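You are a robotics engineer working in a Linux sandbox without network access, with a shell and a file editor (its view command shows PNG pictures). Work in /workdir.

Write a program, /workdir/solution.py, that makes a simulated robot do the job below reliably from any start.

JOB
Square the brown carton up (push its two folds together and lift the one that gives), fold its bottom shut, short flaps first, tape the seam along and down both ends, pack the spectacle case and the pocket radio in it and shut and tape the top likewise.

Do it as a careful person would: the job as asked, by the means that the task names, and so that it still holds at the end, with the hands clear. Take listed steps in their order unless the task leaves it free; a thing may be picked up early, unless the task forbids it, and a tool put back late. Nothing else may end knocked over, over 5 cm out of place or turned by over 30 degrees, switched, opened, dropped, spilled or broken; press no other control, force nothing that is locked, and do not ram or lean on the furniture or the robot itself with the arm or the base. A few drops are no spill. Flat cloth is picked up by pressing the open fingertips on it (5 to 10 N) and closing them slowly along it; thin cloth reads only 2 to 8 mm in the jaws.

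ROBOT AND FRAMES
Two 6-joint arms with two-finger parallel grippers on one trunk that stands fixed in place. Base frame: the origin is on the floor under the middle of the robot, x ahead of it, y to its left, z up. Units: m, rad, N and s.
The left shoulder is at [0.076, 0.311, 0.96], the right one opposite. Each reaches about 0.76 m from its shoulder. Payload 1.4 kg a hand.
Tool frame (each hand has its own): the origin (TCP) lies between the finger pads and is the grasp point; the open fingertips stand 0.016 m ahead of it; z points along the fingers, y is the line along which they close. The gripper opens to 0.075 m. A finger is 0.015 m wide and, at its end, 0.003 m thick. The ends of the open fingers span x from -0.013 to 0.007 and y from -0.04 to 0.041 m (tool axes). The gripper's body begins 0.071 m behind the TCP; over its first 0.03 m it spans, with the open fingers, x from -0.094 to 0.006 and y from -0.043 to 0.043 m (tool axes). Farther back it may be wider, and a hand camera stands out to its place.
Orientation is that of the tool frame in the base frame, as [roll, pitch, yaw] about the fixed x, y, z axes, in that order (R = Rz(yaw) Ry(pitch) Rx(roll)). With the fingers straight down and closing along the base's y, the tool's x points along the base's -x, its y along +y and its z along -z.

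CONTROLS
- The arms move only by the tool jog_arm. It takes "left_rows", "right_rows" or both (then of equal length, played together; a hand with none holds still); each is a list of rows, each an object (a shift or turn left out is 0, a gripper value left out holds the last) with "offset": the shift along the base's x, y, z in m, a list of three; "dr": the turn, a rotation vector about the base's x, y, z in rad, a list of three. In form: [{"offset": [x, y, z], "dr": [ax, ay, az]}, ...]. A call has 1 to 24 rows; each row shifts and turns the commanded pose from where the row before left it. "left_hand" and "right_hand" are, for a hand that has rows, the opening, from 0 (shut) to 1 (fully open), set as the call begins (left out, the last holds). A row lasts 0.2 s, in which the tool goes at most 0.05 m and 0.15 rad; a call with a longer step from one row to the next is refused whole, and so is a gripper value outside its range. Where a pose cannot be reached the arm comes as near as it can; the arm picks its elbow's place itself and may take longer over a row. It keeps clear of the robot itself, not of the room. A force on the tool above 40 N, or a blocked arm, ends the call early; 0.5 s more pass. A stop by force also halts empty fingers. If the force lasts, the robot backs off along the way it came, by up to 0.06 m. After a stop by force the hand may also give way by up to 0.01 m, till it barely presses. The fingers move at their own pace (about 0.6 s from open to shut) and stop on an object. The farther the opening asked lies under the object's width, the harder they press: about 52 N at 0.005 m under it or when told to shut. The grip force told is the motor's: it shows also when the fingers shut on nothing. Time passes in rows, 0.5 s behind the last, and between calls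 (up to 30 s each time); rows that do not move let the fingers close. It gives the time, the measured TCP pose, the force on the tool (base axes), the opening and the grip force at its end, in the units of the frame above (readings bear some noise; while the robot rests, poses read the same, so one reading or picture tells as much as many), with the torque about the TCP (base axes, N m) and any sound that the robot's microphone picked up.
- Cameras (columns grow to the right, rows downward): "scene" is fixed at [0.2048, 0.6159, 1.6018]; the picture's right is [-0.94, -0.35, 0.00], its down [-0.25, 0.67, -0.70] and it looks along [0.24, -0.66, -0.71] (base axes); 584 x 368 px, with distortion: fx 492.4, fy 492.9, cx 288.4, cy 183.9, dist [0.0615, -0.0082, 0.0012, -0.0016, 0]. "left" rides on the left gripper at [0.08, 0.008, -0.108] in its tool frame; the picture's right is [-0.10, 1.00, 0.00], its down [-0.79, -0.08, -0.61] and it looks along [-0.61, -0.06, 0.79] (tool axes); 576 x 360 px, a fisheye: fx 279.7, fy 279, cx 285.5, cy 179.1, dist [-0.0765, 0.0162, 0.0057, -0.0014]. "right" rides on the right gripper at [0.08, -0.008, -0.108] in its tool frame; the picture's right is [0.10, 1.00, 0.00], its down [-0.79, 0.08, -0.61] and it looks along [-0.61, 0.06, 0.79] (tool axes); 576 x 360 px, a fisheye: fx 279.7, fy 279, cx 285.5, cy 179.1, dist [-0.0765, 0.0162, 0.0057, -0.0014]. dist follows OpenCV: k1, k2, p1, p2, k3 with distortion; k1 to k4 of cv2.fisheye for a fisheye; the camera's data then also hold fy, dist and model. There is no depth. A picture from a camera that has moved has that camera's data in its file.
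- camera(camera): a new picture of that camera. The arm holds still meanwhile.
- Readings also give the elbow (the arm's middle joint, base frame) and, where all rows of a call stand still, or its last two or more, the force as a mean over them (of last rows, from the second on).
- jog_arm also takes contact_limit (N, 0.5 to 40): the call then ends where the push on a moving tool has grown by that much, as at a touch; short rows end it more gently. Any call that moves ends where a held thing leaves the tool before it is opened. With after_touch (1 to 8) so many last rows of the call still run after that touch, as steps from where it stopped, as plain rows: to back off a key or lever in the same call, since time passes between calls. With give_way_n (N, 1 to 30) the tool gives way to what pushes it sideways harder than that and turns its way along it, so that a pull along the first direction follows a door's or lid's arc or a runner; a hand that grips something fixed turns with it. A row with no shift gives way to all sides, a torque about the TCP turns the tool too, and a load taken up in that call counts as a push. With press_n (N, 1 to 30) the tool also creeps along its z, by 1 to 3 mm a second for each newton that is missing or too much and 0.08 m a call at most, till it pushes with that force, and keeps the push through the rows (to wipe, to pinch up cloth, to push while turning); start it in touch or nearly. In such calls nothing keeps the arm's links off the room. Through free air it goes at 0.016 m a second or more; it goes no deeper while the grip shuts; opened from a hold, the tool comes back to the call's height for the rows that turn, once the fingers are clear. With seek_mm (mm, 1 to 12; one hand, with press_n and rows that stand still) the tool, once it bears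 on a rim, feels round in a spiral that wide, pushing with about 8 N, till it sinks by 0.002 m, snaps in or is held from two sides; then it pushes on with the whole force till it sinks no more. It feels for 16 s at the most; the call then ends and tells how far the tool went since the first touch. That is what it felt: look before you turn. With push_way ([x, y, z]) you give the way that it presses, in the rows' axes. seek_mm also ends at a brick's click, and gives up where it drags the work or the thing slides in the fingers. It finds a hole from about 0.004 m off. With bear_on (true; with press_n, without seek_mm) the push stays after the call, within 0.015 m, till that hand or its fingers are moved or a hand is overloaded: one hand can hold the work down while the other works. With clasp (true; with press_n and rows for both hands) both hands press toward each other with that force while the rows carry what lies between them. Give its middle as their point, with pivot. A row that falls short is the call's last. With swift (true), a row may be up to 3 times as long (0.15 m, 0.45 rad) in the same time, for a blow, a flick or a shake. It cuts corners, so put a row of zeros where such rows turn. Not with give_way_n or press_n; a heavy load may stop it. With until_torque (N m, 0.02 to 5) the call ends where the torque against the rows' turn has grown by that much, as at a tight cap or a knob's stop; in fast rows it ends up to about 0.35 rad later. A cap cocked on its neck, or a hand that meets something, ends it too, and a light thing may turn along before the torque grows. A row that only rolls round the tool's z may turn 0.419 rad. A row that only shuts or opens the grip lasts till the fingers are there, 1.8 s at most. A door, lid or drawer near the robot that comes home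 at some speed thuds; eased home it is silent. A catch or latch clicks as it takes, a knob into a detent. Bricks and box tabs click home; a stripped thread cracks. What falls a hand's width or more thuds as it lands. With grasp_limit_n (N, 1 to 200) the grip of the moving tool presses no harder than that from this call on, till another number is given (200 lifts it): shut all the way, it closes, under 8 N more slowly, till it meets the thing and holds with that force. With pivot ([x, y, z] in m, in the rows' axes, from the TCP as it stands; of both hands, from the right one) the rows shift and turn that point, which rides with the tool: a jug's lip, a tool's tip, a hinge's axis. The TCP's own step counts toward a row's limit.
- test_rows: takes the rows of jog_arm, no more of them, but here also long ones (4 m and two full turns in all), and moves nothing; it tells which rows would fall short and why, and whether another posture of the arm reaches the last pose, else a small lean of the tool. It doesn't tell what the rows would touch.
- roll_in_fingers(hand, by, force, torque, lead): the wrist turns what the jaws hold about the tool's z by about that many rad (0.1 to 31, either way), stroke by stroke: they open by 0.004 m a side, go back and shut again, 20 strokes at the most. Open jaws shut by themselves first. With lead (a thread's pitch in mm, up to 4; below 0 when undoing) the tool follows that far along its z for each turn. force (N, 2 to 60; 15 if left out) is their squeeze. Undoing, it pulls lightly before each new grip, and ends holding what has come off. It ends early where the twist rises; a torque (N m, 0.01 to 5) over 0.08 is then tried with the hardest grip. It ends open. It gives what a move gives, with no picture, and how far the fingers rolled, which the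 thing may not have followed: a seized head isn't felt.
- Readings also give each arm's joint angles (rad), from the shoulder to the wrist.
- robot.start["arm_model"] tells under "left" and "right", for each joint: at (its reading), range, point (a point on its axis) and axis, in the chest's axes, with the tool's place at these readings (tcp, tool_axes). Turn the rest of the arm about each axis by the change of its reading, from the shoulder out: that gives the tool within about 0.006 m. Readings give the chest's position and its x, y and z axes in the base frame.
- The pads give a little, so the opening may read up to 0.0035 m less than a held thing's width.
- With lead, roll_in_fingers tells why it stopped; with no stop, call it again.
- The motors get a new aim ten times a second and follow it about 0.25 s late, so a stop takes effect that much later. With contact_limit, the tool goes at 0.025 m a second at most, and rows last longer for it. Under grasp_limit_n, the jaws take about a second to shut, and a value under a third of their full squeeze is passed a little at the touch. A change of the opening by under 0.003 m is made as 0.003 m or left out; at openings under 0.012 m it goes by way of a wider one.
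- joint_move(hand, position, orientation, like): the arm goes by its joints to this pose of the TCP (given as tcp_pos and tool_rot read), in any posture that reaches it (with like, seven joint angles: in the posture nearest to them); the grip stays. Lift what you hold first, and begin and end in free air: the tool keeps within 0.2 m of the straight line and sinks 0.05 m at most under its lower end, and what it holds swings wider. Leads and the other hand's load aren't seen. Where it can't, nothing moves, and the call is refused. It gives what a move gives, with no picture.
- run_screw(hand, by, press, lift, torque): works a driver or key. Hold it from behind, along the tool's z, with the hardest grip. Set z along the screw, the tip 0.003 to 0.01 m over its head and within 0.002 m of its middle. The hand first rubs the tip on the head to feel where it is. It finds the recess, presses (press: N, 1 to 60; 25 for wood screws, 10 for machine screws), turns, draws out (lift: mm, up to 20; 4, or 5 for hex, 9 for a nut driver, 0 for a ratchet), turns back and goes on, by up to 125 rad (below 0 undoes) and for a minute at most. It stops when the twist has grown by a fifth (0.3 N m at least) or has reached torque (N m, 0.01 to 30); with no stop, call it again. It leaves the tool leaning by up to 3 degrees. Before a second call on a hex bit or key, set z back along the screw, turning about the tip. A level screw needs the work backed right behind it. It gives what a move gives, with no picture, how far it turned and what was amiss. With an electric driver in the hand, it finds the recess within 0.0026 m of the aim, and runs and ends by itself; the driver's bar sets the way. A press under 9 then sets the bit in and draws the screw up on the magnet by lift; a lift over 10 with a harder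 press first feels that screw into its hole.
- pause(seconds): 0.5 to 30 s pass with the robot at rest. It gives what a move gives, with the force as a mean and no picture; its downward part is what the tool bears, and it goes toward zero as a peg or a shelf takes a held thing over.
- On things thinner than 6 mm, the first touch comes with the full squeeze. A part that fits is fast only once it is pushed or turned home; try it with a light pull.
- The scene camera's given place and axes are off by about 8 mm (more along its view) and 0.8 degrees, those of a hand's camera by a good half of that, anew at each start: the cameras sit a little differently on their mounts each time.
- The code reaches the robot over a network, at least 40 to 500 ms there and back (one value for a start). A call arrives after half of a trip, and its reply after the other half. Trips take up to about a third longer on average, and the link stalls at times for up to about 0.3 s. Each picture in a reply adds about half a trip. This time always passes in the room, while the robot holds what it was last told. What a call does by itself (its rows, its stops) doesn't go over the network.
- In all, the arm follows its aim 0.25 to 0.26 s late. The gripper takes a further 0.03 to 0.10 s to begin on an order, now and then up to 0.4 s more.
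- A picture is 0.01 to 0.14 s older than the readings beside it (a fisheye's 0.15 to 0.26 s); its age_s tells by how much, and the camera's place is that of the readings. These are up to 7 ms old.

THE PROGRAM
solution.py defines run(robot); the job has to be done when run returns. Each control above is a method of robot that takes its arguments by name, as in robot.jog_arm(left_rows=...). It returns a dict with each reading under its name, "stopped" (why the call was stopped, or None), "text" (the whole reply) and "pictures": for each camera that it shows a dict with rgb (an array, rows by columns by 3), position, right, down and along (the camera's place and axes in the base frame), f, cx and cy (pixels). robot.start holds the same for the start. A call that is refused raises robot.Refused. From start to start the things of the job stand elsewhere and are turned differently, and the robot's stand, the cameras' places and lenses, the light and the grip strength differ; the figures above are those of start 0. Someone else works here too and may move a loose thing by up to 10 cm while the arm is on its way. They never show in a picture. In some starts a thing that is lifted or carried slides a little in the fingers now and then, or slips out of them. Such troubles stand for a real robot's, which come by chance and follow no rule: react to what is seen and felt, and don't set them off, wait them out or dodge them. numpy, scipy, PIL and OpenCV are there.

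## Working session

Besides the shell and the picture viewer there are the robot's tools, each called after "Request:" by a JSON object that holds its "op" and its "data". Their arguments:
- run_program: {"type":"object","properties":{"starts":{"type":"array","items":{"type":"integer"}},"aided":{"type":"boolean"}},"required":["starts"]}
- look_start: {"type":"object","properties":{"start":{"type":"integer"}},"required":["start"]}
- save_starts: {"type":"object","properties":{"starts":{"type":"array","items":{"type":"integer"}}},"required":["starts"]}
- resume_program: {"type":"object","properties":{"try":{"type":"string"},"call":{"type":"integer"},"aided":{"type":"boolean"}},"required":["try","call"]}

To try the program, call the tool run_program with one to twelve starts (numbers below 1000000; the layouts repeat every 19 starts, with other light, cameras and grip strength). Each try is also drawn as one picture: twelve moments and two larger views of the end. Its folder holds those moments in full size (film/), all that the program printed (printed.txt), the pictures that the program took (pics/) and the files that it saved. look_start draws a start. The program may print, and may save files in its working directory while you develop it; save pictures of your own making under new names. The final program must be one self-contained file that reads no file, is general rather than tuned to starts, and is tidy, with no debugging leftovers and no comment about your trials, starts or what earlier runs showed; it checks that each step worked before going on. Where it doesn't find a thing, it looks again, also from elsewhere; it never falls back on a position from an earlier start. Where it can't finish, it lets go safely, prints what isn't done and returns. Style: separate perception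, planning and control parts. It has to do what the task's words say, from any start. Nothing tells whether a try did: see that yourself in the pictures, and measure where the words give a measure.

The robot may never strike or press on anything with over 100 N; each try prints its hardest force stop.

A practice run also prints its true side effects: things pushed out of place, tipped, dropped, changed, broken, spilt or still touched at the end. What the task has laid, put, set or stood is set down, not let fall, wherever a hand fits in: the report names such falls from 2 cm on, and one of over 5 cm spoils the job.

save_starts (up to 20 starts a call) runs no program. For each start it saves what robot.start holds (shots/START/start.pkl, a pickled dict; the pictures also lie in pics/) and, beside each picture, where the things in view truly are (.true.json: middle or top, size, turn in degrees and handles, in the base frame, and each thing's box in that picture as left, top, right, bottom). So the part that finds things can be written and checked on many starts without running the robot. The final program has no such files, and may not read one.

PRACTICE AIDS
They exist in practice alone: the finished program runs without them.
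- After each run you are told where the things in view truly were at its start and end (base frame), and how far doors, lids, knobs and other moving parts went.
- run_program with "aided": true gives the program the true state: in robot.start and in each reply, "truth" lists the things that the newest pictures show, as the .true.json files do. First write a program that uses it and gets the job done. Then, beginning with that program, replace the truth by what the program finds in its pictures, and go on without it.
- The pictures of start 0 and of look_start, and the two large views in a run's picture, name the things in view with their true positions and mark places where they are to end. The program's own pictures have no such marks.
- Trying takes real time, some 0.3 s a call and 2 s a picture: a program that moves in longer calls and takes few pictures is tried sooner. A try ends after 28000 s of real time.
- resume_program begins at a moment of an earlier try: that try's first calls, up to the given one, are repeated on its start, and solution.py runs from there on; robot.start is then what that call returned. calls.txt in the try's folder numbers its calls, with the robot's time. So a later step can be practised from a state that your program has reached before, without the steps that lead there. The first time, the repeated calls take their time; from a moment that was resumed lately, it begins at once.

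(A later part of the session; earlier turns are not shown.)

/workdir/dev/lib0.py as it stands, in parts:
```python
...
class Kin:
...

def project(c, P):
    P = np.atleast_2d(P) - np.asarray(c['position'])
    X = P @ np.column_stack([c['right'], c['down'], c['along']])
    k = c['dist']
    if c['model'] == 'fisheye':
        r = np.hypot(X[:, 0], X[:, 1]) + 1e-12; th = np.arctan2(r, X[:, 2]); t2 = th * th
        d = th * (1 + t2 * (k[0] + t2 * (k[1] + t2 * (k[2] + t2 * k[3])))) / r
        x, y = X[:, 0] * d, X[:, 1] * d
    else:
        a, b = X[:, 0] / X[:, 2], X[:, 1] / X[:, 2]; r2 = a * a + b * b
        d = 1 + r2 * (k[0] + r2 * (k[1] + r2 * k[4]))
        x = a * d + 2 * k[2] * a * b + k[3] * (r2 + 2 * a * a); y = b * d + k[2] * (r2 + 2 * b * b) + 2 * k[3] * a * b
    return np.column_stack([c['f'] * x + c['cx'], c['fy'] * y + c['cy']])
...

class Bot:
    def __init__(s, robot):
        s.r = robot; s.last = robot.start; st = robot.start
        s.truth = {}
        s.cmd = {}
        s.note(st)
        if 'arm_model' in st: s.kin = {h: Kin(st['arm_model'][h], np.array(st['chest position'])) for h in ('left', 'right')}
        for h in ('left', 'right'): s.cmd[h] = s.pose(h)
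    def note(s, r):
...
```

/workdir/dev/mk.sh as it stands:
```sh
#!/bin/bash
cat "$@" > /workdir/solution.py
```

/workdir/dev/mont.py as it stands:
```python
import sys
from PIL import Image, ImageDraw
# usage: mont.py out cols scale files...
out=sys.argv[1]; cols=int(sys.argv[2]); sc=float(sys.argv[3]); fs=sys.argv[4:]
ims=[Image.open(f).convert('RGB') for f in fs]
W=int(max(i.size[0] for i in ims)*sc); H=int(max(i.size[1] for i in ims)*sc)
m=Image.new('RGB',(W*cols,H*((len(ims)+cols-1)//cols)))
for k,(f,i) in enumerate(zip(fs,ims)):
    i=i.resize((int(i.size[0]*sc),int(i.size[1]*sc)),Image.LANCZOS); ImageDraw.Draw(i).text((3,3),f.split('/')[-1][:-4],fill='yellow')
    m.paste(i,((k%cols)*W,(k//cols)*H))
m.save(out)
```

View /workdir/pics/a.png

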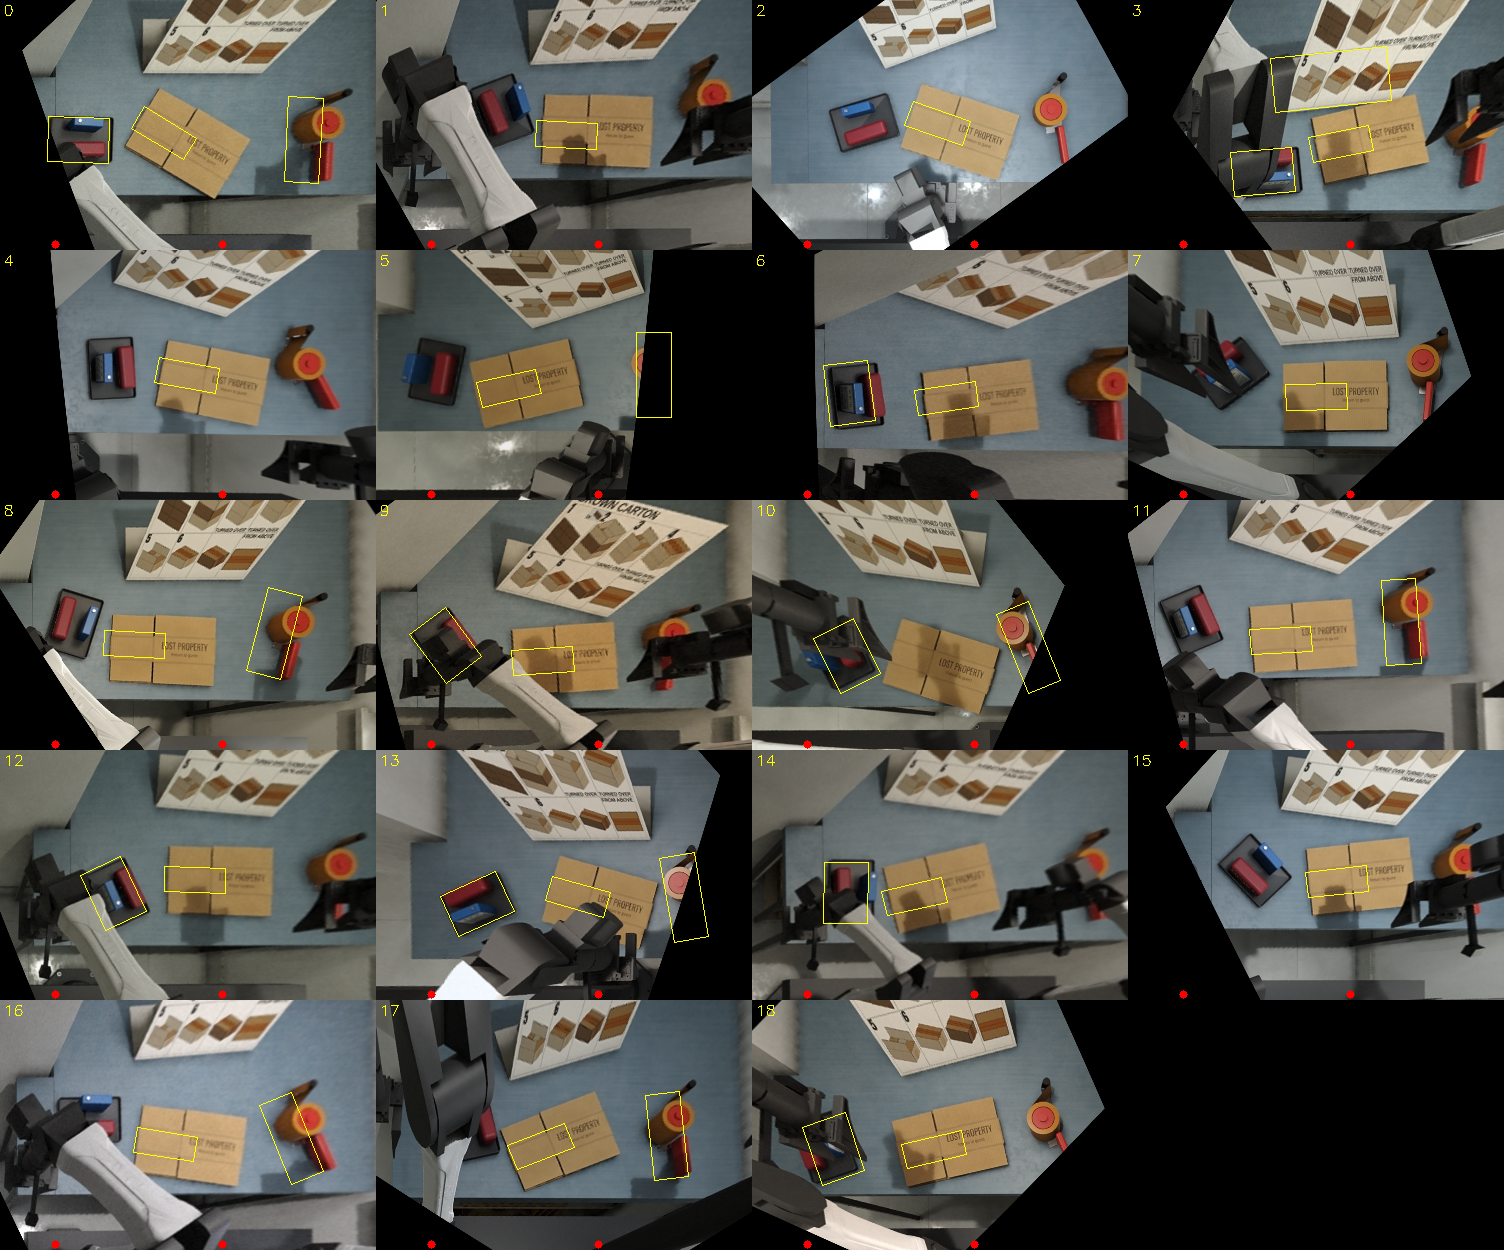

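```bash
cd /workdir/dev
cat > lib1.py <<'E'
import numpy as np, cv2, pickle, json
from scipy.spatial.transform import Rotation as Rot
np.set_printoptions(precision=4, suppress=True, linewidth=200)
UP = np.array([0, 0, 1.])
rad = np.radians
def unit(v):
    v = np.asarray(v, float); return v / np.linalg.norm(v)
def rotv(v): return Rot.from_rotvec(np.asarray(v, float)).as_matrix()
def logr(R): return Rot.from_matrix(R).as_rotvec()
def rx(a): c, s = np.cos(a), np.sin(a); return np.array([[1, 0, 0], [0, c, -s], [0, s, c]])
def ry(a): c, s = np.cos(a), np.sin(a); return np.array([[c, 0, s], [0, 1, 0], [-s, 0, c]])
def rz(a): c, s = np.cos(a), np.sin(a); return np.array([[c, -s, 0], [s, c, 0], [0, 0, 1]])
def head(deg): return np.array([np.cos(rad(deg)), np.sin(rad(deg)), 0])
def frame(z, x=None, y=None):
    z = unit(z)
    if x is not None:
        x = unit(np.asarray(x, float) - z * np.dot(z, x)); y = np.cross(z, x)
    else:
        y = unit(np.asarray(y, float) - z * np.dot(z, y)); x = np.cross(y, z)
    return np.column_stack([x, y, z])
def tool(yaw=0, tilt=0, roll=0):
    return rz(rad(yaw)) @ ry(-rad(tilt)) @ rz(rad(roll)) @ np.diag([-1., 1, -1])
def tipped(p, R, d=0.016): return np.asarray(p, float) - d * R[:, 2], R

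class Arm:
    """joints: yaw, three pitches, wrist yaw, roll (all zero = upper arm up, rest straight ahead)"""
    LO = np.array([-2.58, -1.536, -1.536, -1.536, -1.536, -2.06]); HI = np.array([2.58, 2.06, 1.483, 1.536, 1.536, 2.06])
    KP = np.array([80, 80, 80, 10, 10, 10.])
    R0 = np.array([[0, 0, 1], [0, 1, 0], [-1, 0, 0.]]); TCP = np.array([0.044, 0, 0.1663])
    L1, FORE, L3 = 0.264, np.array([0.245, 0, 0.06]), 0.074
    def __init__(s, side): s.base = np.array([0.06, 0.3 * side, 0.96])
    def chain(s, q):
        Z = rz(q[0]); p1 = s.base + Z[:, 0] * 0.02
        p2 = p1 + (Z @ ry(q[1]))[:, 2] * s.L1
        p3 = p2 + Z @ ry(q[1] + q[2]) @ s.FORE
        R4 = Z @ ry(q[1] + q[2] + q[3]); w = p3 + R4[:, 0] * s.L3
        R = R4 @ rz(q[4]) @ rx(q[5]) @ s.R0
        return w + R @ s.TCP, R, np.array([s.base, p1, p2, p3, w, w]), np.array([UP, Z[:, 1], Z[:, 1], Z[:, 1], R4[:, 2], R[:, 2]])
    def ik(s, p, R):
        w = p - R @ s.TCP - s.base; a = np.arctan2(w[1], w[0])
        M = rz(-a) @ R @ s.R0.T
        th = np.arctan2(-M[2, 0], M[0, 0])
        r, z = np.hypot(w[0], w[1]) - 0.02 - s.L3 * np.cos(th), w[2] + s.L3 * np.sin(th)
        L2 = np.hypot(s.FORE[0], s.FORE[2]); d = np.hypot(r, z)
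        c = (d * d - s.L1 ** 2 - L2 ** 2) / (2 * s.L1 * L2); e = np.arccos(np.clip(c, -1, 1))
        q2 = np.arctan2(r, z) - np.arctan2(L2 * np.sin(e), s.L1 + L2 * np.cos(e))
        q3 = e - np.pi / 2 + np.arctan2(s.FORE[2], s.FORE[0])
        q = np.array([a, q2, q3, (th - q2 - q3 + np.pi) % (2 * np.pi) - np.pi, np.arcsin(np.clip(M[1, 0], -1, 1)), np.arctan2(-M[1, 2], M[1, 1])])
        return q, min((q - s.LO).min(), (s.HI - q).min(), (s.L1 + L2 - d) * 10)
    def loaded(s, pose, F, at=(0, 0, 0.016), T=(0, 0, 0)):
        q, _ = s.ik(*pose); p, R, P, A = s.chain(q)
        tau = np.cross(A, p + R @ np.asarray(at) - P) @ np.asarray(F, float) + A @ np.asarray(T, float)
        return s.chain(q + tau / s.KP)[:2]
ARM = {'left': Arm(1), 'right': Arm(-1)}
E
python - <<'E'
import re
s=open('lib0.py').read()
a=s.index('def project'); b=s.index('class Bot')
open('lib1.py','a').write('\n'+s[a:b])
E
cat > t0.py <<'E'
exec(open('lib0.py').read()); exec(open('lib1.py').read())
d=pickle.load(open(f'/workdir/shots/3/start.pkl','rb'))
rng=np.random.default_rng(0)
for h in ('left','right'):
    k=Kin(d['arm_model'][h],np.array(d['chest position']))
    for i in range(4):
        q=np.array([0,0.5,1.6,0.3,1.57,0])+rng.uniform(-.8,.8,6); p,R,_,_=k.chain(q); q2,m=ARM[h].ik(p,R); p2,R2,_,_=ARM[h].chain(q2)
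        print(h,q,q2,round(m,2),np.abs(p-p2).max().round(5),np.abs(R-R2).max().round(5))
E
python t0.py
```

```text
left [ 0.2191  0.1317  0.8656 -0.4736  2.0712  0.6604] [-0.219   0.1321 -0.7066 -0.4727  0.5004 -0.6604] 0.25 0.0 0.0
left [ 0.1706  0.8672  1.6698  0.9961  2.0754 -0.7956] [-0.1705  0.8668  0.0989  0.9966  0.5045  0.7956] 0.54 0.0 0.0
left [ 0.5718 -0.2463  1.9674 -0.219   2.1511  0.0663] [-0.5717 -0.2463  0.3959 -0.2182  0.5802 -0.0663] 0.96 0.0 0.0
left [-0.3205  0.3763  0.8453 -0.3011  1.843   0.2355] [ 0.3206  0.3766 -0.7267 -0.3003  0.2722 -0.2355] 0.23 0.0 0.0
right [0.1846 0.3139 2.3955 1.0693 1.8669 0.2407] [ 0.1846  0.313   0.8247  1.0703 -0.2961  0.2408] 0.47 0.0 0.0
right [ 0.3015  0.3223  1.0162  0.6544  1.6106 -0.3036] [ 0.3014  0.3224 -0.5555  0.6551 -0.0397 -0.3036] 0.38 0.0 0.0
right [-0.0227  1.1232  2.2945  0.0725  1.6844 -0.285 ] [-0.0228  1.1221  0.7245  0.0727 -0.1137 -0.285 ] 0.76 0.0 0.0
right [0.1509 0.2407 1.4266 0.9244 1.1335 0.1971] [ 0.1508  0.2405 -0.1449  0.9252  0.4374  0.1971] 0.61 0.0 0.0
```

```bash
cd /workdir/dev; cat > s2.py <<'E'
exec(open('lib1.py').read())
HAND=np.array([[x,y,z] for x in(-.094,.006) for y in(-.045,.045) for z in(-.071,-.1)]+[[.11,y,z] for y in(-.025,.025) for z in(-.09,-.13)]+[[-.044+a,b,-.166] for a,b in((.04,0),(-.04,0),(0,.04),(0,-.04))])
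def clasp(h,C,u,phi,gam,side):
    f=np.cross(UP,u); n=u if h=='left' else -u; phi,gam=rad([phi,gam])
    e=np.cos(phi)*f-np.sin(phi)*UP; z=np.sin(gam)*n+np.cos(gam)*e; x=side*(n*np.cos(gam)-e*np.sin(gam))
    return tipped(C-0.113*n,frame(z,x=x))
def ev(h,c,psi,phi0,gam,side,way):
    u=head(psi); m=9; low=9; dep=-9
    for ph,z in way:
        C=np.array([*c,0.735+z]); p,R=clasp(h,C,u,phi0+ph,gam,side); m=min(m,ARM[h].ik(p,R)[1])
        H=p+HAND@R.T; low=min(low,H[:,2].min()-0.735); dep=max(dep,(0.113-np.abs((H-C)@u)).max())
    return m,low,dep
T1=((0,.075),(0,.15),(30,.16),(60,.16),(90,.16),(90,.12))
T2=((0,.12),(0,.16),(45,.16),(90,.16),(135,.16),(180,.16),(180,.06))
T2r=[(-a,z) for a,z in T2]
for nm,way in (('T1',T1),('T2',T2),('T2r',T2r)):
 for h in ('left','right'):
  for psi in (-125,-110,-90,-70,-55,-40):
    res=[]
    for side in (-1,1):
      for gam in (45,50,55,60,70,80,90):
        for phi0 in range(-180,180,10):
            E=np.array([ev(h,c,psi,phi0,gam,side,way) for c in ((0.44,-0.1),(0.44,-0.28),(0.48,-0.2))])
            if E[:,1].min()>0.015 and E[:,2].max()<-0.005 and E[:,0].min()>0.05: res.append((round(E[:,0].min(),2),round(E[:,1].min(),3),side,gam,phi0))
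    res.sort(reverse=True); print(nm,h,psi,len(res),[tuple(map(float,r)) for r in res[:2]], 'high',[tuple(map(float,r)) for r in sorted(res,key=lambda r:-r[1])[:1]])
E
time python s2.py
```

```text
T1 left -125 0 [] high []
T1 left -110 0 [] high []
T1 left -90 2 [(0.08, 0.02, -1.0, 70.0, 30.0), (0.05, 0.032, -1.0, 60.0, 30.0)] high [(0.05, 0.032, -1.0, 60.0, 30.0)]
T1 left -70 18 [(0.44, 0.045, -1.0, 50.0, 40.0), (0.41, 0.047, -1.0, 50.0, 50.0)] high [(0.08, 0.055, -1.0, 50.0, 80.0)]
T1 left -55 20 [(0.62, 0.045, -1.0, 50.0, 40.0), (0.57, 0.047, -1.0, 50.0, 50.0)] high [(0.25, 0.055, -1.0, 50.0, 80.0)]
T1 left -40 22 [(0.59, 0.036, -1.0, 55.0, 50.0), (0.55, 0.037, -1.0, 55.0, 40.0)] high [(0.12, 0.055, -1.0, 50.0, 80.0)]
T1 right -125 0 [] high []
T1 right -110 0 [] high []
T1 right -90 0 [] high []
T1 right -70 0 [] high []
T1 right -55 0 [] high []
T1 right -40 0 [] high []
T2 left -125 0 [] high []
T2 left -110 0 [] high []
T2 left -90 0 [] high []
T2 left -70 0 [] high []
T2 left -55 0 [] high []
T2 left -40 0 [] high []
T2 right -125 0 [] high []
T2 right -110 0 [] high []
T2 right -90 0 [] high []
T2 right -70 0 [] high []
T2 right -55 0 [] high []
T2 right -40 0 [] high []
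T2r left -125 0 [] high []
T2r left -110 0 [] high []
T2r left -90 0 [] high []
T2r left -70 0 [] high []
T2r left -55 0 [] high []
T2r left -40 0 [] high []
T2r right -125 0 [] high []
T2r right -110 0 [] high []
T2r right -90 0 [] high []
T2r right -70 0 [] high []
T2r right -55 0 [] high []
T2r right -40 0 [] high []
real	0m41.645s
user	0m41.231s
sys	0m0.064s
```

```bash
cd /workdir/dev; cat >> lib1.py <<'E'
TABLE = 0.735
HANDS = ('left', 'right')
def between(a, b, t): return a[0] + (b[0] - a[0]) * t, rotv(logr(b[1] @ a[1].T) * t) @ a[1]
def rows_needed(a, b, step, turn): return max(np.linalg.norm(a[0] - b[0]) / step, np.linalg.norm(logr(a[1] @ b[1].T)) / turn)
class Bot:
    def __init__(s, robot):
        s.r = robot; s.truth = {}; s.last = None; s.note(robot.start)
        if s.last is None: s.note(robot.pause(seconds=0.5))
        s.cmd = {h: s.pose(h) for h in HANDS}
    def note(s, r):
        if 'left_tcp_pos' in r: s.last = r
        for t in r.get('truth', []) or []: s.truth[t['name']] = t
        for k in r:
            if 'sound' in k or 'hear' in k: print('SOUND', k, r[k])
    def pose(s, h): return np.array(s.last[h + '_tcp_pos']), Rot.from_euler('xyz', s.last[h + '_tool_rot']).as_matrix()
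    def cam(s, name):
        r = s.r.camera(camera=name); s.note(r); return r['pictures'][name]
    def path(s, left=None, right=None, step=0.04, turn=0.12, **kw):
        T = {h: t for h, t in (('left', left), ('right', right)) if t is not None}
        N = len(next(iter(T.values()))); rows = {h: [] for h in T}; at = {h: s.cmd[h] for h in T}; worst = {h: 9 for h in T}
        for i in range(N):
            n = max(1, int(np.ceil(max(rows_needed(at[h], T[h][i], step, turn) for h in T) - 1e-6)))
            for h in T:
                p, R = T[h][i]; worst[h] = min(worst[h], ARM[h].ik(p, R)[1])
                rows[h] += [{'offset': ((p - at[h][0]) / n).tolist(), 'dr': (logr(R @ at[h][1].T) / n).tolist()}] * n; at[h] = (p, R)
        if min(worst.values()) < 0.03: print('LOW MARGIN', worst)
        N = len(next(iter(rows.values())))
        for i in range(0, N, 24):
            r = s.r.jog_arm(**{h + '_rows': v[i:i + 24] for h, v in rows.items()}, **kw); s.note(r)
            short = [k + ': ' + str(r[k]) for k in r if 'out of reach' in k]
            if r['stopped'] or short:
                print('STOP', r['stopped'], short)
                for h in T: s.cmd[h] = s.pose(h)
                return False
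        s.cmd.update(at); return True
    def go(s, left=None, right=None, **kw):
        return s.path(left=left and [left], right=right and [right], **kw)
    def move(s, left=None, right=None, step=0.04, turn=0.12, **kw):
        T = {h: t for h, t in (('left', left), ('right', right)) if t is not None}; Q = {}; n = 1
        for h, t in T.items():
            q0 = ARM[h].ik(*s.cmd[h])[0]; q1, m = ARM[h].ik(*t); Q[h] = (q0, q1)
            if m < 0.03: print('LOW MARGIN move', h, q1, m)
            S = [ARM[h].chain(q0 + (q1 - q0) * t)[:2] for t in np.linspace(0, 1, 11)]
            n = max(n, int(np.ceil(10.3 * max(rows_needed(a, c, step, turn) for a, c in zip(S, S[1:])))))
        return s.path(**{h: [ARM[h].chain(a + (c - a) * t)[:2] for t in np.linspace(0, 1, n + 1)[1:]] for h, (a, c) in Q.items()}, step=step, turn=turn, **kw)
    def grip(s, n=4, **kw):
        return s.path(**{h: [s.cmd[h]] * n for h in HANDS if h + '_hand' in kw}, **kw)
    def show(s, tag='', hands=HANDS):
        for h in hands:
            p, R = s.pose(h)
            print(tag, h, 'p', p, 'err', (1000 * (p - s.cmd[h][0])).round(0), np.degrees(logr(R @ s.cmd[h][1].T)).round(0), 'F', s.last[h + '_force'], 'gap', s.last[h + '_finger_gap'])
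    def look(s, h, campos, target, up=(0, 0, -1)):
        sg = 1 if h == 'right' else -1
        Ct = frame([-0.61, 0.06 * sg, 0.79], x=[0.10 * sg, 1, 0])
        R = frame(np.array(target, float) - campos, y=-np.array(up, float)) @ Ct.T
        return np.array(campos) - R @ np.array([0.08, -0.008 * sg, -0.108]), R
def tell(b, tag='', cams=('scene',)):
    seen = {}
    for c in cams:
        r = b.r.camera(camera=c); b.note(r)
        for t in r.get('truth', []): seen[t['name']] = t
    o = [f"[{tag}] t={b.last['time']:.0f}"]
    c = seen.get('brown carton')
    if c: o.append(f"c={c['centre']} yaw={c['yaw']} tilt={c['tilt']}")
    for n, t in seen.items():
        if 'now' in t: o.append(''.join(w[0] if w != 'back' else 'k' for w in n.split()[2:]) + f"={t['now']:.0f}")
    print(' '.join(o), 'F', b.last['left_force'], b.last['right_force'])
    return seen
def L(pose, F, **k): return ARM['left'].loaded(pose, F, **k)
def Rr(pose, F, **k): return ARM['right'].loaded(pose, F, **k)
def gunframe(s, al):
    al = rad(al); x = np.cos(al) * s - np.sin(al) * UP; z = np.cross(s, UP)
    return np.column_stack([x, np.cross(z, x), z])
def gunpose(roller, s, al, beta=20, gx=-0.075, gz=-0.008):
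    G = gunframe(s, al); return roller + G @ np.array([gx - 0.141, 0.032, gz]), G @ tool(0, beta, 180)
E
cat > e5.py <<'E'
def flat(b):
    c = b.truth['brown carton']; C = np.array(c['centre']); C[2] = TABLE; u = head(c['yaw']); return C - 0.11 * u, c['yaw']
def drag(b, A1, y1):
    A0, y0 = flat(b)
    RL, RR = tool(-35, 25), tool(0, 25)
    def at(t, z, F):
        A = A0 + (A1 - A0) * t; u = head(y0 + (y1 - y0) * t)
        return L(tipped(A + 0.06 * u + z * UP, RL), -F * UP), Rr(tipped(A + 0.30 * u + z * UP, RR), -F * UP)
    b.move(*at(0, 0.06, 0), left_hand=0, right_hand=0); b.go(*at(0, 0.01, 6), step=0.015); tell(b, 'pressed')
    P = [at(t, 0.01, 6) for t in np.linspace(0, 1, 10)]; b.path([p[0] for p in P], [p[1] for p in P]); tell(b, 'dragged'); b.show()
    b.go(*at(1, 0.06, 0), step=0.02); tell(b, 'off')
def square(b):
    A, yaw = flat(b); u = head(yaw); f = np.cross(UP, u); B = A + 0.22 * u; C = B + 0.15 * u
    RL = frame(-UP + u, x=-f); RR = tool(yaw + 180, 33)
    print('margins', ARM['left'].ik(*tipped(A, RL)), ARM['right'].ik(*tipped(C, RR)))
    b.move(tipped(A - 0.03 * u + 0.06 * UP, RL), tipped(C + 0.03 * u + 0.06 * UP, RR), left_hand=0, right_hand=0)
    b.go(tipped(A - 0.02 * u - 0.005 * UP, RL), tipped(C + 0.02 * u - 0.005 * UP, RR), step=0.015)
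    b.go(L(tipped(A + 0.002 * UP, RL), 15 * u - 4 * UP), Rr(tipped(C + 0.004 * UP, RR), -15 * u - 2 * UP), step=0.008)
    def at(a):
        F = np.interp(a, [0, 6, 12, 25, 50], [15, 15, 9, 5, 3]); d = np.cos(rad(a)) * u + np.sin(rad(a)) * UP
        return L(tipped(A + 0.002 * UP, RL), F * u - 3 * UP), Rr(tipped(B + 0.15 * d + 0.004 * UP, tool(yaw + 180 - np.interp(a, [10, 60], [0, 25]), np.interp(a, [10, 60], [33, 60]))), -F * u)
    def sweep(at, AA):
        P = [at(a) for a in AA]; b.path([p[0] for p in P], [p[1] for p in P])
    sweep(at, np.linspace(0, 12, 9)); tell(b, '12')
    sweep(at, np.linspace(14, 45, 12)); tell(b, '45')
    p, R = b.cmd['right']; b.go(right=(p + 0.07 * u + 0.0 * UP, R), step=0.01); S = tell(b, 'released')
    a0 = [180 - t['now'] if 'back' in n else t['now'] for n, t in S.items() if n.endswith('wall')][0]
    A, yaw = flat(b); u = head(yaw); f = np.cross(UP, u); B = A + 0.22 * u
    def vee(a, back=0, F=0):
        C = B + 0.15 * (np.cos(rad(a)) * u + np.sin(rad(a)) * UP) + 0.002 * UP
        e = rad(np.interp(a, [20, 90], [25, 45])); z = -np.cos(e) * u - np.sin(e) * UP
        R = frame(z + 0.45 * f, y=np.cross(z, f) * -1)
        if ARM['right'].ik(C, R)[1] < 0: R = R @ rz(np.pi)
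        depth = min(0.025, 0.02 / np.tan(rad(a / 2)))
        return L(tipped(A + 0.002 * UP, RL), (F + 1) * u - 3 * UP), Rr(tipped(C + z * (depth - back), R), F * unit(A + 0.06 * u - C))
    b.move(right=vee(a0, 0.06)[1], right_hand=0.04 / 0.075); tell(b, 'before', ('scene', 'right'))
    b.go(*vee(a0, 0, 3), step=0.01); tell(b, 'in', ('scene', 'right'))
    sweep(lambda a: vee(a, 0, 3), np.linspace(a0, 70, 10)); tell(b, '70')
    sweep(lambda a: vee(a, 0, 3), np.linspace(72, 105, 10)); tell(b, '105', ('scene', 'right')); b.show()
    sweep(lambda a: vee(a, 0, 1), np.linspace(102, 85, 6)); b.go(*vee(85, 0.06), step=0.01); tell(b, 'done')
    b.note(b.r.pause(seconds=10)); tell(b, '10s')
def run(robot):
    b = Bot(robot)
    A, y = flat(b); M = A + 0.185 * head(y) + [-0.03, -0.04, 0]
    drag(b, M - 0.185 * head(-78), -78)
    square(b)
E
./mk.sh lib1.py e5.py; cat > sim.py <<'E'
# dry run with a fake robot: prints margins only
import sys,glob
exec(open('/workdir/solution.py').read())
class Fake:
    def __init__(s,n):
        s.start=pickle.load(open(f'/workdir/shots/{n}/start.pkl','rb')); T={}
        for f in glob.glob(f'/workdir/shots/{n}/pics/*.true.json'):
            for t in json.load(open(f))['things']: T[t['name']]=t
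        s.start['truth']=list(T.values()); s.start['stopped']=None
    def __getattr__(s,k): return lambda **kw: s.start
run(Fake(int(sys.argv[1])))
E
python sim.py 11 | cut -c1-200
```

```text
[pressed] t=0 c=[0.494, -0.051, 0.737] yaw=-87.0 tilt=0 kbf=0 kw=178 ktf=0 F [0.5, 0.2, 0.2] [0.0, 0.5, -0.4]
[dragged] t=0 c=[0.494, -0.051, 0.737] yaw=-87.0 tilt=0 kbf=0 kw=178 ktf=0 F [0.5, 0.2, 0.2] [0.0, 0.5, -0.4]
 left p [0.2423 0.4849 0.9814] err [-175.  508.  247.] [ 6. 19. 35.] F [0.5, 0.2, 0.2] gap 0.0751
 right p [ 0.2794 -0.4402  0.9589] err [-182. -161.  218.] [-0. 20. -0.] F [0.0, 0.5, -0.4] gap 0.0751
[off] t=0 c=[0.494, -0.051, 0.737] yaw=-87.0 tilt=0 kbf=0 kw=178 ktf=0 F [0.5, 0.2, 0.2] [0.0, 0.5, -0.4]
margins (array([-0.2323,  1.0872, -0.222 ,  0.4318, -0.7459, -0.3924]), np.float64(0.7725915617819379)) (array([-0.1604,  1.0055, -0.2864,  0.9879,  0.5614, -1.8229]), np.float64(0.23710416037118676))
[12] t=0 c=[0.494, -0.051, 0.737] yaw=-87.0 tilt=0 kbf=0 kw=178 ktf=0 F [0.5, 0.2, 0.2] [0.0, 0.5, -0.4]
[45] t=0 c=[0.494, -0.051, 0.737] yaw=-87.0 tilt=0 kbf=0 kw=178 ktf=0 F [0.5, 0.2, 0.2] [0.0, 0.5, -0.4]
[released] t=0 c=[0.494, -0.051, 0.737] yaw=-87.0 tilt=0 kbf=0 kw=178 ktf=0 F [0.5, 0.2, 0.2] [0.0, 0.5, -0.4]
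[before] t=0 c=[0.494, -0.051, 0.737] yaw=-87.0 tilt=0 kbf=0 kw=178 ktf=0 F [0.5, 0.2, 0.2] [0.0, 0.5, -0.4]
[in] t=0 c=[0.494, -0.051, 0.737] yaw=-87.0 tilt=0 kbf=0 kw=178 ktf=0 F [0.5, 0.2, 0.2] [0.0, 0.5, -0.4]
[70] t=0 c=[0.494, -0.051, 0.737] yaw=-87.0 tilt=0 kbf=0 kw=178 ktf=0 F [0.5, 0.2, 0.2] [0.0, 0.5, -0.4]
[105] t=0 c=[0.494, -0.051, 0.737] yaw=-87.0 tilt=0 kbf=0 kw=178 ktf=0 F [0.5, 0.2, 0.2] [0.0, 0.5, -0.4]
 left p [0.2423 0.4849 0.9814] err [-240.  424.  239.] [46.  1. -2.] F [0.5, 0.2, 0.2] gap 0.0751
 right p [ 0.2794 -0.4402  0.9589] err [-203. -322.   87.] [-45.  20.   7.] F [0.0, 0.5, -0.4] gap 0.0751
[done] t=0 c=[0.494, -0.051, 0.737] yaw=-87.0 tilt=0 kbf=0 kw=178 ktf=0 F [0.5, 0.2, 0.2] [0.0, 0.5, -0.4]
[10s] t=0 c=[0.494, -0.051, 0.737] yaw=-87.0 tilt=0 kbf=0 kw=178 ktf=0 F [0.5, 0.2, 0.2] [0.0, 0.5, -0.4]
```

Request:
{"op": "run_program", "data": {"starts": [11], "aided": true}}

```text
start 11: the program ran to its end; ended at 61 s after 32 calls; force stops 0; side effects: carton is still touched; picture: runs/011_start11/film.png
truly, at the start (base frame, m): brown carton middle [0.494, -0.051, 0.737], turned -87.0 degrees; spectacle case middle [0.577, 0.24, 0.757], turned 114.0 degrees; brown carton inside top [0.455, -0.053, 0.813], turned -87.0 degrees; pocket radio middle [0.546, 0.316, 0.77], turned -160.0 degrees; brown carton back bottom flap middle [0.418, -0.205, 0.746], turned to 0.0 degrees (shut 90.0, open 0.0); red tape gun middle [0.56, -0.484, 0.764], turned 4.0 degrees; brown carton back wall middle [0.502, -0.201, 0.746], turned to 178.0 degrees (shut 90.0, open 0.0); brown carton back top flap middle [0.586, -0.197, 0.746], turned to 0.0 degrees (shut 90.0, open 0.0)
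truly, at the end (base frame, m): brown carton middle [0.48, -0.073, 0.74], turned -83.0 degrees; spectacle case middle [0.577, 0.24, 0.757], turned 114.0 degrees; brown carton inside top [0.441, -0.08, 0.817], turned -83.0 degrees; pocket radio middle [0.546, 0.316, 0.77], turned -160.0 degrees; brown carton left wall middle [0.476, -0.039, 0.747], turned to 2.0 degrees (shut 90.0, open 0.0); brown carton left bottom flap middle [0.396, -0.048, 0.747], turned to 0.1 degrees (shut 90.0, open 0.0); brown carton left top flap middle [0.555, -0.029, 0.747], turned to 0.1 degrees (shut 90.0, open 0.0); brown carton front bottom flap middle [0.397, -0.083, 0.74], turned to 0.0 degrees (shut 90.0, open 0.0); brown carton front top flap middle [0.563, -0.063, 0.74], turned to 0.0 degrees (shut 90.0, open 0.0); brown carton back wall middle [0.498, -0.222, 0.745], turned to 178.0 degrees (shut 90.0, open 0.0); brown carton back bottom flap middle [0.415, -0.232, 0.745], turned to 0.2 degrees (shut 90.0, open 0.0); brown carton back top flap middle [0.581, -0.212, 0.745], turned to 0.2 degrees (shut 90.0, open 0.0); lost property tray middle [0.562, 0.277, 0.742], turned 112.0 degrees; red tape gun middle [0.56, -0.482, 0.764], turned -2.0 degrees; carton leaflet middle [0.883, -0.101, 0.868], turned -109.0 degrees
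truly, parts that move: brown carton back bottom flap turns from 90 (shut) to 0 (open) degrees: 0 at the start, 0 to 0.2 on the way, 0.2 at the end; brown carton back wall turns from 90 (shut) to 0 (open) degrees: 178 at the start, 170 to 178 on the way, 178 at the end; brown carton back top flap turns from 90 (shut) to 0 (open) degrees: 0 at the start, 0 to 0.2 on the way, 0.2 at the end; brown carton left wall turns from 90 (shut) to 0 (open) degrees: 2 at the start, 2 to 10 on the way, 2 at the end; brown carton left bottom flap turns from 90 (shut) to 0 (open) degrees: 0 at the start, 0 to 0.1 on the way, 0.1 at the end; brown carton left top flap turns from 90 (shut) to 0 (open) degrees: 0 at the start, 0 to 0.1 on the way, 0.1 at the end; brown carton front bottom flap turns from 90 (shut) to 0 (open) degrees: 0 at the start, 0 to 0 on the way, 0 at the end; brown carton front top flap turns from 90 (shut) to 0 (open) degrees: 0 at the start, 0 to 0 on the way, 0 at the end
 6.9]
 left p [ 0.4498 -0.0149  0.7618] err [33.  8. 28.] [ 1. -6.  2.] F [1.9, 1.7, 7.9] gap 0.0
 right p [ 0.4921 -0.2636  0.7632] err [31. 16. 22.] [ 3. -6.  1.] F [1.9, 3.2, 6.9] gap 0.0
[off] t=12 c=[0.477, -0.073, 0.737] yaw=-80.0 tilt=0 lw=2 lbf=0 kw=178 kbf=0 fbf=0 ltf=0 ktf=0 ftf=0 F [3.7, -3.2, -1.4] [0.0, -0.3, -1.5]
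margins (array([-0.3011,  0.9468,  0.1055,  0.089 , -0.6798, -0.6296]), np.float64(0.8562352128918864)) (array([-0.189 ,  1.1467, -0.5641,  1.2152,  0.5341, -1.9967]), np.float64(0.06330482636032175))
LOW MARGIN move right [-0.2459  1.1497 -0.8122  1.4924  0.5204 -2.0606] -0.0006052906146467585
LOW MARGIN {'left': np.float64(0.8314879233021967), 'right': np.float64(-0.0006052906146467585)}
LOW MARGIN {'left': np.float64(0.839590618204908), 'right': np.float64(0.02024966462483757)}
[12] t=25 c=[0.476, -0.07, 0.738] yaw=-80.0 tilt=1 lw=10 ltf=0 lbf=0 kw=170 ftf=0 ktf=0 kbf=0 fbf=0 F [-0.8, 8.4, 2.3] [-3.9, -7.1, 0.6]
[45] t=28 c=[0.477, -0.067, 0.762] yaw=-79.0 tilt=13 lw=10 ltf=0 lbf=0 kw=170 ftf=0 fbf=0 ktf=0 kbf=0 F [-3.7, 5.1, 5.1] [-0.3, -7.3, 1.3]
LOW MARGIN {'right': np.float64(-0.025686797741575784)}
[released] t=31 c=[0.477, -0.071, 0.737] yaw=-80.0 tilt=0 lw=2 ltf=0 lbf=0 ftf=0 fbf=0 kw=178 kbf=0 ktf=0 F [-0.7, 2.9, 4.2] [-7.1, 5.2, -0.2]
LOW MARGIN move right [-0.4593  1.6785 -1.3306  1.6137  1.1408 -0.6146] -0.07774819273199496
LOW MARGIN {'right': np.float64(-0.07774819273199496)}
[before] t=35 c=[0.477, -0.072, 0.737] yaw=-80.0 tilt=0 lw=2 ltf=0 lbf=0 ftf=0 kw=178 fbf=0 ktf=0 kbf=0 rw=2 rtf=0 rbf=0 F [-0.8, 3.5, 4.0] [0.8, 2.5, 8.0]
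[in] t=38 c=[0.477, -0.076, 0.74] yaw=-80.0 tilt=2 rw=2 lw=2 kw=178 rtf=0 rbf=0 ltf=0 ktf=0 lbf=0 kbf=0 ftf=0 fbf=0 F [-2.4, 0.7, 1.7] [-4.9, 3.9, 10.7]
[70] t=41 c=[0.48, -0.073, 0.741] yaw=-83.0 tilt=2 lw=2 lbf=0 kw=178 ltf=0 rw=2 kbf=0 fbf=0 ktf=0 rbf=0 ftf=0 F [-0.5, 0.5, 1.5] [2.1, -1.3, -1.9]
[105] t=45 c=[0.48, -0.073, 0.741] yaw=-83.0 tilt=2 lw=2 lbf=0 ltf=0 fbf=0 kw=178 ftf=0 kbf=0 rw=2 ktf=0 rbf=0 F [-1.4, 1.7, 2.4] [5.2, -0.8, -0.4]
 left p [0.4559 0.0426 0.7501] err [3. 1. 6.] [-0. -1. -0.] F [-1.4, 1.7, 2.4] gap 0.0
 right p [ 0.4723 -0.1377  0.8696] err [-2.  0. -3.] [ 0.  0. -0.] F [5.2, -0.8, -0.4] gap 0.04
[done] t=50 c=[0.48, -0.073, 0.74] yaw=-83.0 tilt=2 lw=2 lbf=0 ltf=0 fbf=0 ftf=0 kw=178 kbf=0 ktf=0 F [-1.8, -0.3, 1.7] [-1.5, 0.7, 0.0]
[10s] t=61 c=[0.48, -0.073, 0.74] yaw=-83.0 tilt=2 lw=2 lbf=0 ltf=0 fbf=0 ftf=0 kw=178 kbf=0 ktf=0 F [-1.7, -0.8, 3.2] [-1.5, 0.6, -0.1]
```

```bash
cd /workdir/dev; python - <<'E'
s=open('e5.py').read()
s=s.replace("RL = frame(-UP + u, x=-f); RR = tool(yaw + 180, 33)","RL = frame(-UP + 0.85 * u, x=-f); RR = frame(-UP - 0.22 * u + 0.25 * f, x=-f)")
a=s.index("    b.go(L(tipped(A + 0.002 * UP, RL), 15"); c=s.index("    def sweep")
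s=s[:a]+'''    def at(a):
        F = np.interp(a, [0, 15, 30, 45], [22, 22, 12, 6]); C = B + 0.15 * (np.cos(rad(a)) * u + np.sin(rad(a)) * UP); d = unit(A + 0.08 * u - C)
        return L(tipped(A + 0.002 * UP, RL), F * u - 4 * UP), Rr(tipped(C + 0.003 * u, RR), F * d)
    b.go(*at(0), step=0.008); tell(b, 'pushed'); b.show()
'''+s[c:]
s=s.replace("sweep(at, np.linspace(14, 45, 12)); tell(b, '45')","sweep(at, np.linspace(14, 30, 8)); tell(b, '30'); sweep(at, np.linspace(32, 48, 8)); tell(b, '48')")
s=s.replace("    A, yaw = flat(b); u = head(yaw); f = np.cross(UP, u); B = A + 0.22 * u\n    def vee","    if a0 < 12: return\n    A, yaw = flat(b); u = head(yaw); f = np.cross(UP, u); B = A + 0.22 * u\n    def vee")
s=s.replace("p + 0.07 * u + 0.0 * UP","p + 0.055 * u + 0.01 * UP").replace("[20, 90], [25, 45]","[20, 90], [33, 45]").replace("vee(a0, 0.06)[1], right_hand","vee(a0, 0.045)[1], right_hand")
open('e5.py','w').write(s)
E
./mk.sh lib1.py e5.py; python sim.py 11 | grep -a -i "margin"
```

```text
margins (array([-0.2539,  1.0787, -0.2542,  0.4954, -0.6656, -0.3934]), np.float64(0.7293526146694901)) (array([-0.1128,  0.8867, -0.0758,  0.5525,  0.2474, -0.1132]), np.float64(0.98261560305268))
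```

Request:
{"op": "run_program", "data": {"starts": [11], "aided": true}}

```text
start 11: the program ran to its end; ended at 33 s after 19 calls; force stops 0; side effects: carton is still touched; carton right is still touched; carton left is still touched; picture: runs/012_start11/film.png
truly, at the start (base frame, m): brown carton middle [0.494, -0.051, 0.737], turned -87.0 degrees; spectacle case middle [0.577, 0.24, 0.757], turned 114.0 degrees; brown carton inside top [0.455, -0.053, 0.813], turned -87.0 degrees; pocket radio middle [0.546, 0.316, 0.77], turned -160.0 degrees; brown carton back bottom flap middle [0.418, -0.205, 0.746], turned to 0.0 degrees (shut 90.0, open 0.0); red tape gun middle [0.56, -0.484, 0.764], turned 4.0 degrees; brown carton back wall middle [0.502, -0.201, 0.746], turned to 178.0 degrees (shut 90.0, open 0.0); brown carton back top flap middle [0.586, -0.197, 0.746], turned to 0.0 degrees (shut 90.0, open 0.0)
truly, at the end (base frame, m): brown carton middle [0.476, -0.07, 0.77], turned -82.0 degrees; spectacle case middle [0.577, 0.24, 0.757], turned 114.0 degrees; brown carton inside top [0.433, -0.052, 0.843], turned -82.0 degrees; pocket radio middle [0.546, 0.316, 0.77], turned -160.0 degrees; brown carton left wall middle [0.471, -0.035, 0.766], turned to 2.0 degrees (shut 90.0, open 0.0); brown carton right wall middle [0.501, -0.243, 0.83], turned to 2.0 degrees (shut 90.0, open 0.0); brown carton right bottom flap middle [0.422, -0.255, 0.83], turned to -0.0 degrees (shut 90.0, open 0.0); brown carton left bottom flap middle [0.391, -0.046, 0.766], turned to 0.0 degrees (shut 90.0, open 0.0); brown carton left top flap middle [0.55, -0.023, 0.766], turned to 0.0 degrees (shut 90.0, open 0.0); brown carton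 back wall middle [0.496, -0.208, 0.825], turned to 178.0 degrees (shut 90.0, open 0.0); brown carton back bottom flap middle [0.413, -0.22, 0.825], turned to 0.0 degrees (shut 90.0, open 0.0); brown carton front bottom flap middle [0.393, -0.082, 0.77], turned to 0.0 degrees (shut 90.0, open 0.0); brown carton front top flap middle [0.559, -0.057, 0.77], turned to 0.0 degrees (shut 90.0, open 0.0); brown carton back top flap middle [0.579, -0.196, 0.825], turned to 0.0 degrees (shut 90.0, open 0.0); red tape gun middle [0.56, -0.484, 0.764], turned 4.0 degrees; lost property tray middle [0.562, 0.277, 0.742], turned 112.0 degrees
truly, parts that move: brown carton back bottom flap turns from 90 (shut) to 0 (open) degrees: 0 at the start, 0 to 0 on the way, 0 at the end; brown carton back wall turns from 90 (shut) to 0 (open) degrees: 178 at the start, 178 to 178 on the way, 178 at the end; brown carton back top flap turns from 90 (shut) to 0 (open) degrees: 0 at the start, 0 to 0 on the way, 0 at the end; brown carton left wall turns from 90 (shut) to 0 (open) degrees: 2 at the start, 2 to 2 on the way, 2 at the end; brown carton left bottom flap turns from 90 (shut) to 0 (open) degrees: 0 at the start, 0 to 0 on the way, 0 at the end; brown carton left top flap turns from 90 (shut) to 0 (open) degrees: 0 at the start, 0 to 0 on the way, 0 at the end; brown carton front bottom flap turns from 90 (shut) to 0 (open) degrees: 0 at the start, 0 to 0 on the way, 0 at the end; brown carton front top flap turns from 90 (shut) to 0 (open) degrees: 0 at the start, 0 to 0 on the way, 0 at the end
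[pressed] t=7 c=[0.494, -0.051, 0.737] yaw=-87.0 tilt=0 lw=2 kw=178 lbf=0 kbf=0 fbf=0 ltf=0 ktf=0 ftf=0 F [-1.8, 0.8, 10.0] [-5.6, -1.4, 10.5]
[dragged] t=10 c=[0.483, -0.068, 0.737] yaw=-80.0 tilt=0 lw=2 kw=178 lbf=0 kbf=0 fbf=0 ltf=0 ktf=0 ftf=0 F [-1.7, 5.0, 8.1] [2.5, 2.6, 6.6]
 left p [ 0.4491 -0.015   0.7614] err [32.  8. 27.] [ 1. -6.  2.] F [-1.7, 5.0, 8.1] gap 0.0
 right p [ 0.4923 -0.2635  0.7632] err [31. 16. 22.] [ 3. -7.  1.] F [2.5, 2.6, 6.6] gap 0.0
[off] t=12 c=[0.477, -0.073, 0.737] yaw=-80.0 tilt=0 lw=2 lbf=0 kw=178 kbf=0 fbf=0 ltf=0 ktf=0 ftf=0 F [0.3, -0.4, -0.9] [-0.3, -0.3, -1.3]
margins (array([-0.3229,  0.938 ,  0.0615,  0.186 , -0.6055, -0.6191]), np.float64(0.930498028520839)) (array([-0.1458,  0.9729, -0.2483,  0.6797,  0.2763, -0.271 ]), np.float64(0.7372166030772181))
[pushed] t=21 c=[0.477, -0.068, 0.737] yaw=-80.0 tilt=0 lw=2 lbf=0 kw=178 ltf=0 kbf=0 fbf=0 ktf=0 ftf=0 F [-9.4, 21.8, 4.5] [1.5, -21.7, 4.8]
 left p [0.4532 0.0433 0.7541] err [ -6.  69. -40.] [12.  7.  6.] F [-9.4, 21.8, 4.5] gap 0.0
 right p [ 0.5118 -0.3216  0.7528] err [  48. -105.  -15.] [-18. -12.  -3.] F [1.5, -21.7, 4.8] gap 0.0
[12] t=24 c=[0.477, -0.068, 0.743] yaw=-80.0 tilt=3 lw=2 lbf=0 kw=178 ltf=0 kbf=0 fbf=0 ktf=0 ftf=0 F [-5.2, 22.1, 4.6] [2.2, -20.4, -0.4]
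[30] t=27 c=[0.477, -0.067, 0.755] yaw=-80.0 tilt=10 lw=2 lbf=0 kw=178 ltf=0 kbf=0 fbf=0 ftf=0 ktf=0 F [-3.3, 13.2, 5.0] [-2.7, -12.5, 1.3]
[48] t=30 c=[0.477, -0.063, 0.767] yaw=-80.0 tilt=16 lw=2 lbf=0 ltf=0 kw=178 kbf=0 fbf=0 ftf=0 ktf=0 F [-2.5, 8.1, 6.3] [0.1, -7.9, 1.5]
[released] t=32 c=[0.476, -0.07, 0.77] yaw=-82.0 tilt=18 lw=2 lbf=0 ltf=0 kw=178 kbf=0 fbf=0 ftf=0 ktf=0 F [-1.7, 4.0, 3.2] [-0.8, -1.7, -0.4]
```

```bash
cd /workdir/dev; cat > t0.py <<'E'
exec(open('lib1.py').read())
import glob,collections
acc=collections.defaultdict(list)
for s in range(19):
    T={}
    for f in glob.glob(f'/workdir/shots/{s}/pics/*.true.json'):
        for t in json.load(open(f))['things']: T[t['name']]=t
    if 'brown carton' not in T: continue
    c=T['brown carton']; G=rz(rad(c['yaw'])); C=np.array(c['centre']); C[2]=TABLE
    for n,t in T.items():
        if n.startswith('brown carton '):
            for k in('centre','pivot','top'):
                if k in t: acc[n[13:],k].append((np.array(t[k])-C)@G)
            if 'size' in t: acc[n[13:],'size'].append(np.r_[t['size'],0][:3])
for k,v in sorted(acc.items()): print(k,len(v),(1000*np.mean(v,0)).round(1))
E
python t0.py; python mont.py ../pics/a.png 2 1.3 ../runs/012_start11/pics/01[1-9]_scene.png
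```

```text
('back bottom flap', 'centre') 18 [149.9 -83.8  11. ]
('back bottom flap', 'pivot') 18 [150.1 -45.6  11. ]
('back top flap', 'centre') 16 [150.   83.8  11. ]
('back top flap', 'pivot') 16 [150.1  45.6  11. ]
('back wall', 'centre') 18 [150.1  -0.1  11. ]
('back wall', 'pivot') 18 [259.9  -0.    9. ]
('front bottom flap', 'centre') 12 [ -0.2 -83.7   2. ]
('front bottom flap', 'pivot') 12 [ -0.2 -45.6   2. ]
('front top flap', 'centre') 11 [ 0.1 84.   2. ]
('front top flap', 'pivot') 11 [ 0.1 45.8  2. ]
('inside', 'size') 18 [208. 138.   0.]
('inside', 'top') 18 [  0.1 -39.5  78. ]
('left bottom flap', 'centre') 12 [-35.2 -79.8   8. ]
('left bottom flap', 'pivot') 12 [-35.2 -41.5   8. ]
('left top flap', 'centre') 11 [-34.7  79.9   8. ]
('left top flap', 'pivot') 11 [-35.   41.8   8. ]
('left wall', 'centre') 11 [-35.   0.   8.]
('left wall', 'pivot') 11 [40.   0.1  9. ]
('right bottom flap', 'centre') 9 [185.1 -79.7   4. ]
('right bottom flap', 'pivot') 9 [185.2 -41.6   4. ]
('right top flap', 'centre') 2 [184.9  79.5   4. ]
('right top flap', 'pivot') 2 [184.7  41.7   4. ]
('right wall', 'centre') 4 [185.3   0.1   4. ]
('right wall', 'pivot') 4 [109.9  -0.1   3. ]
```

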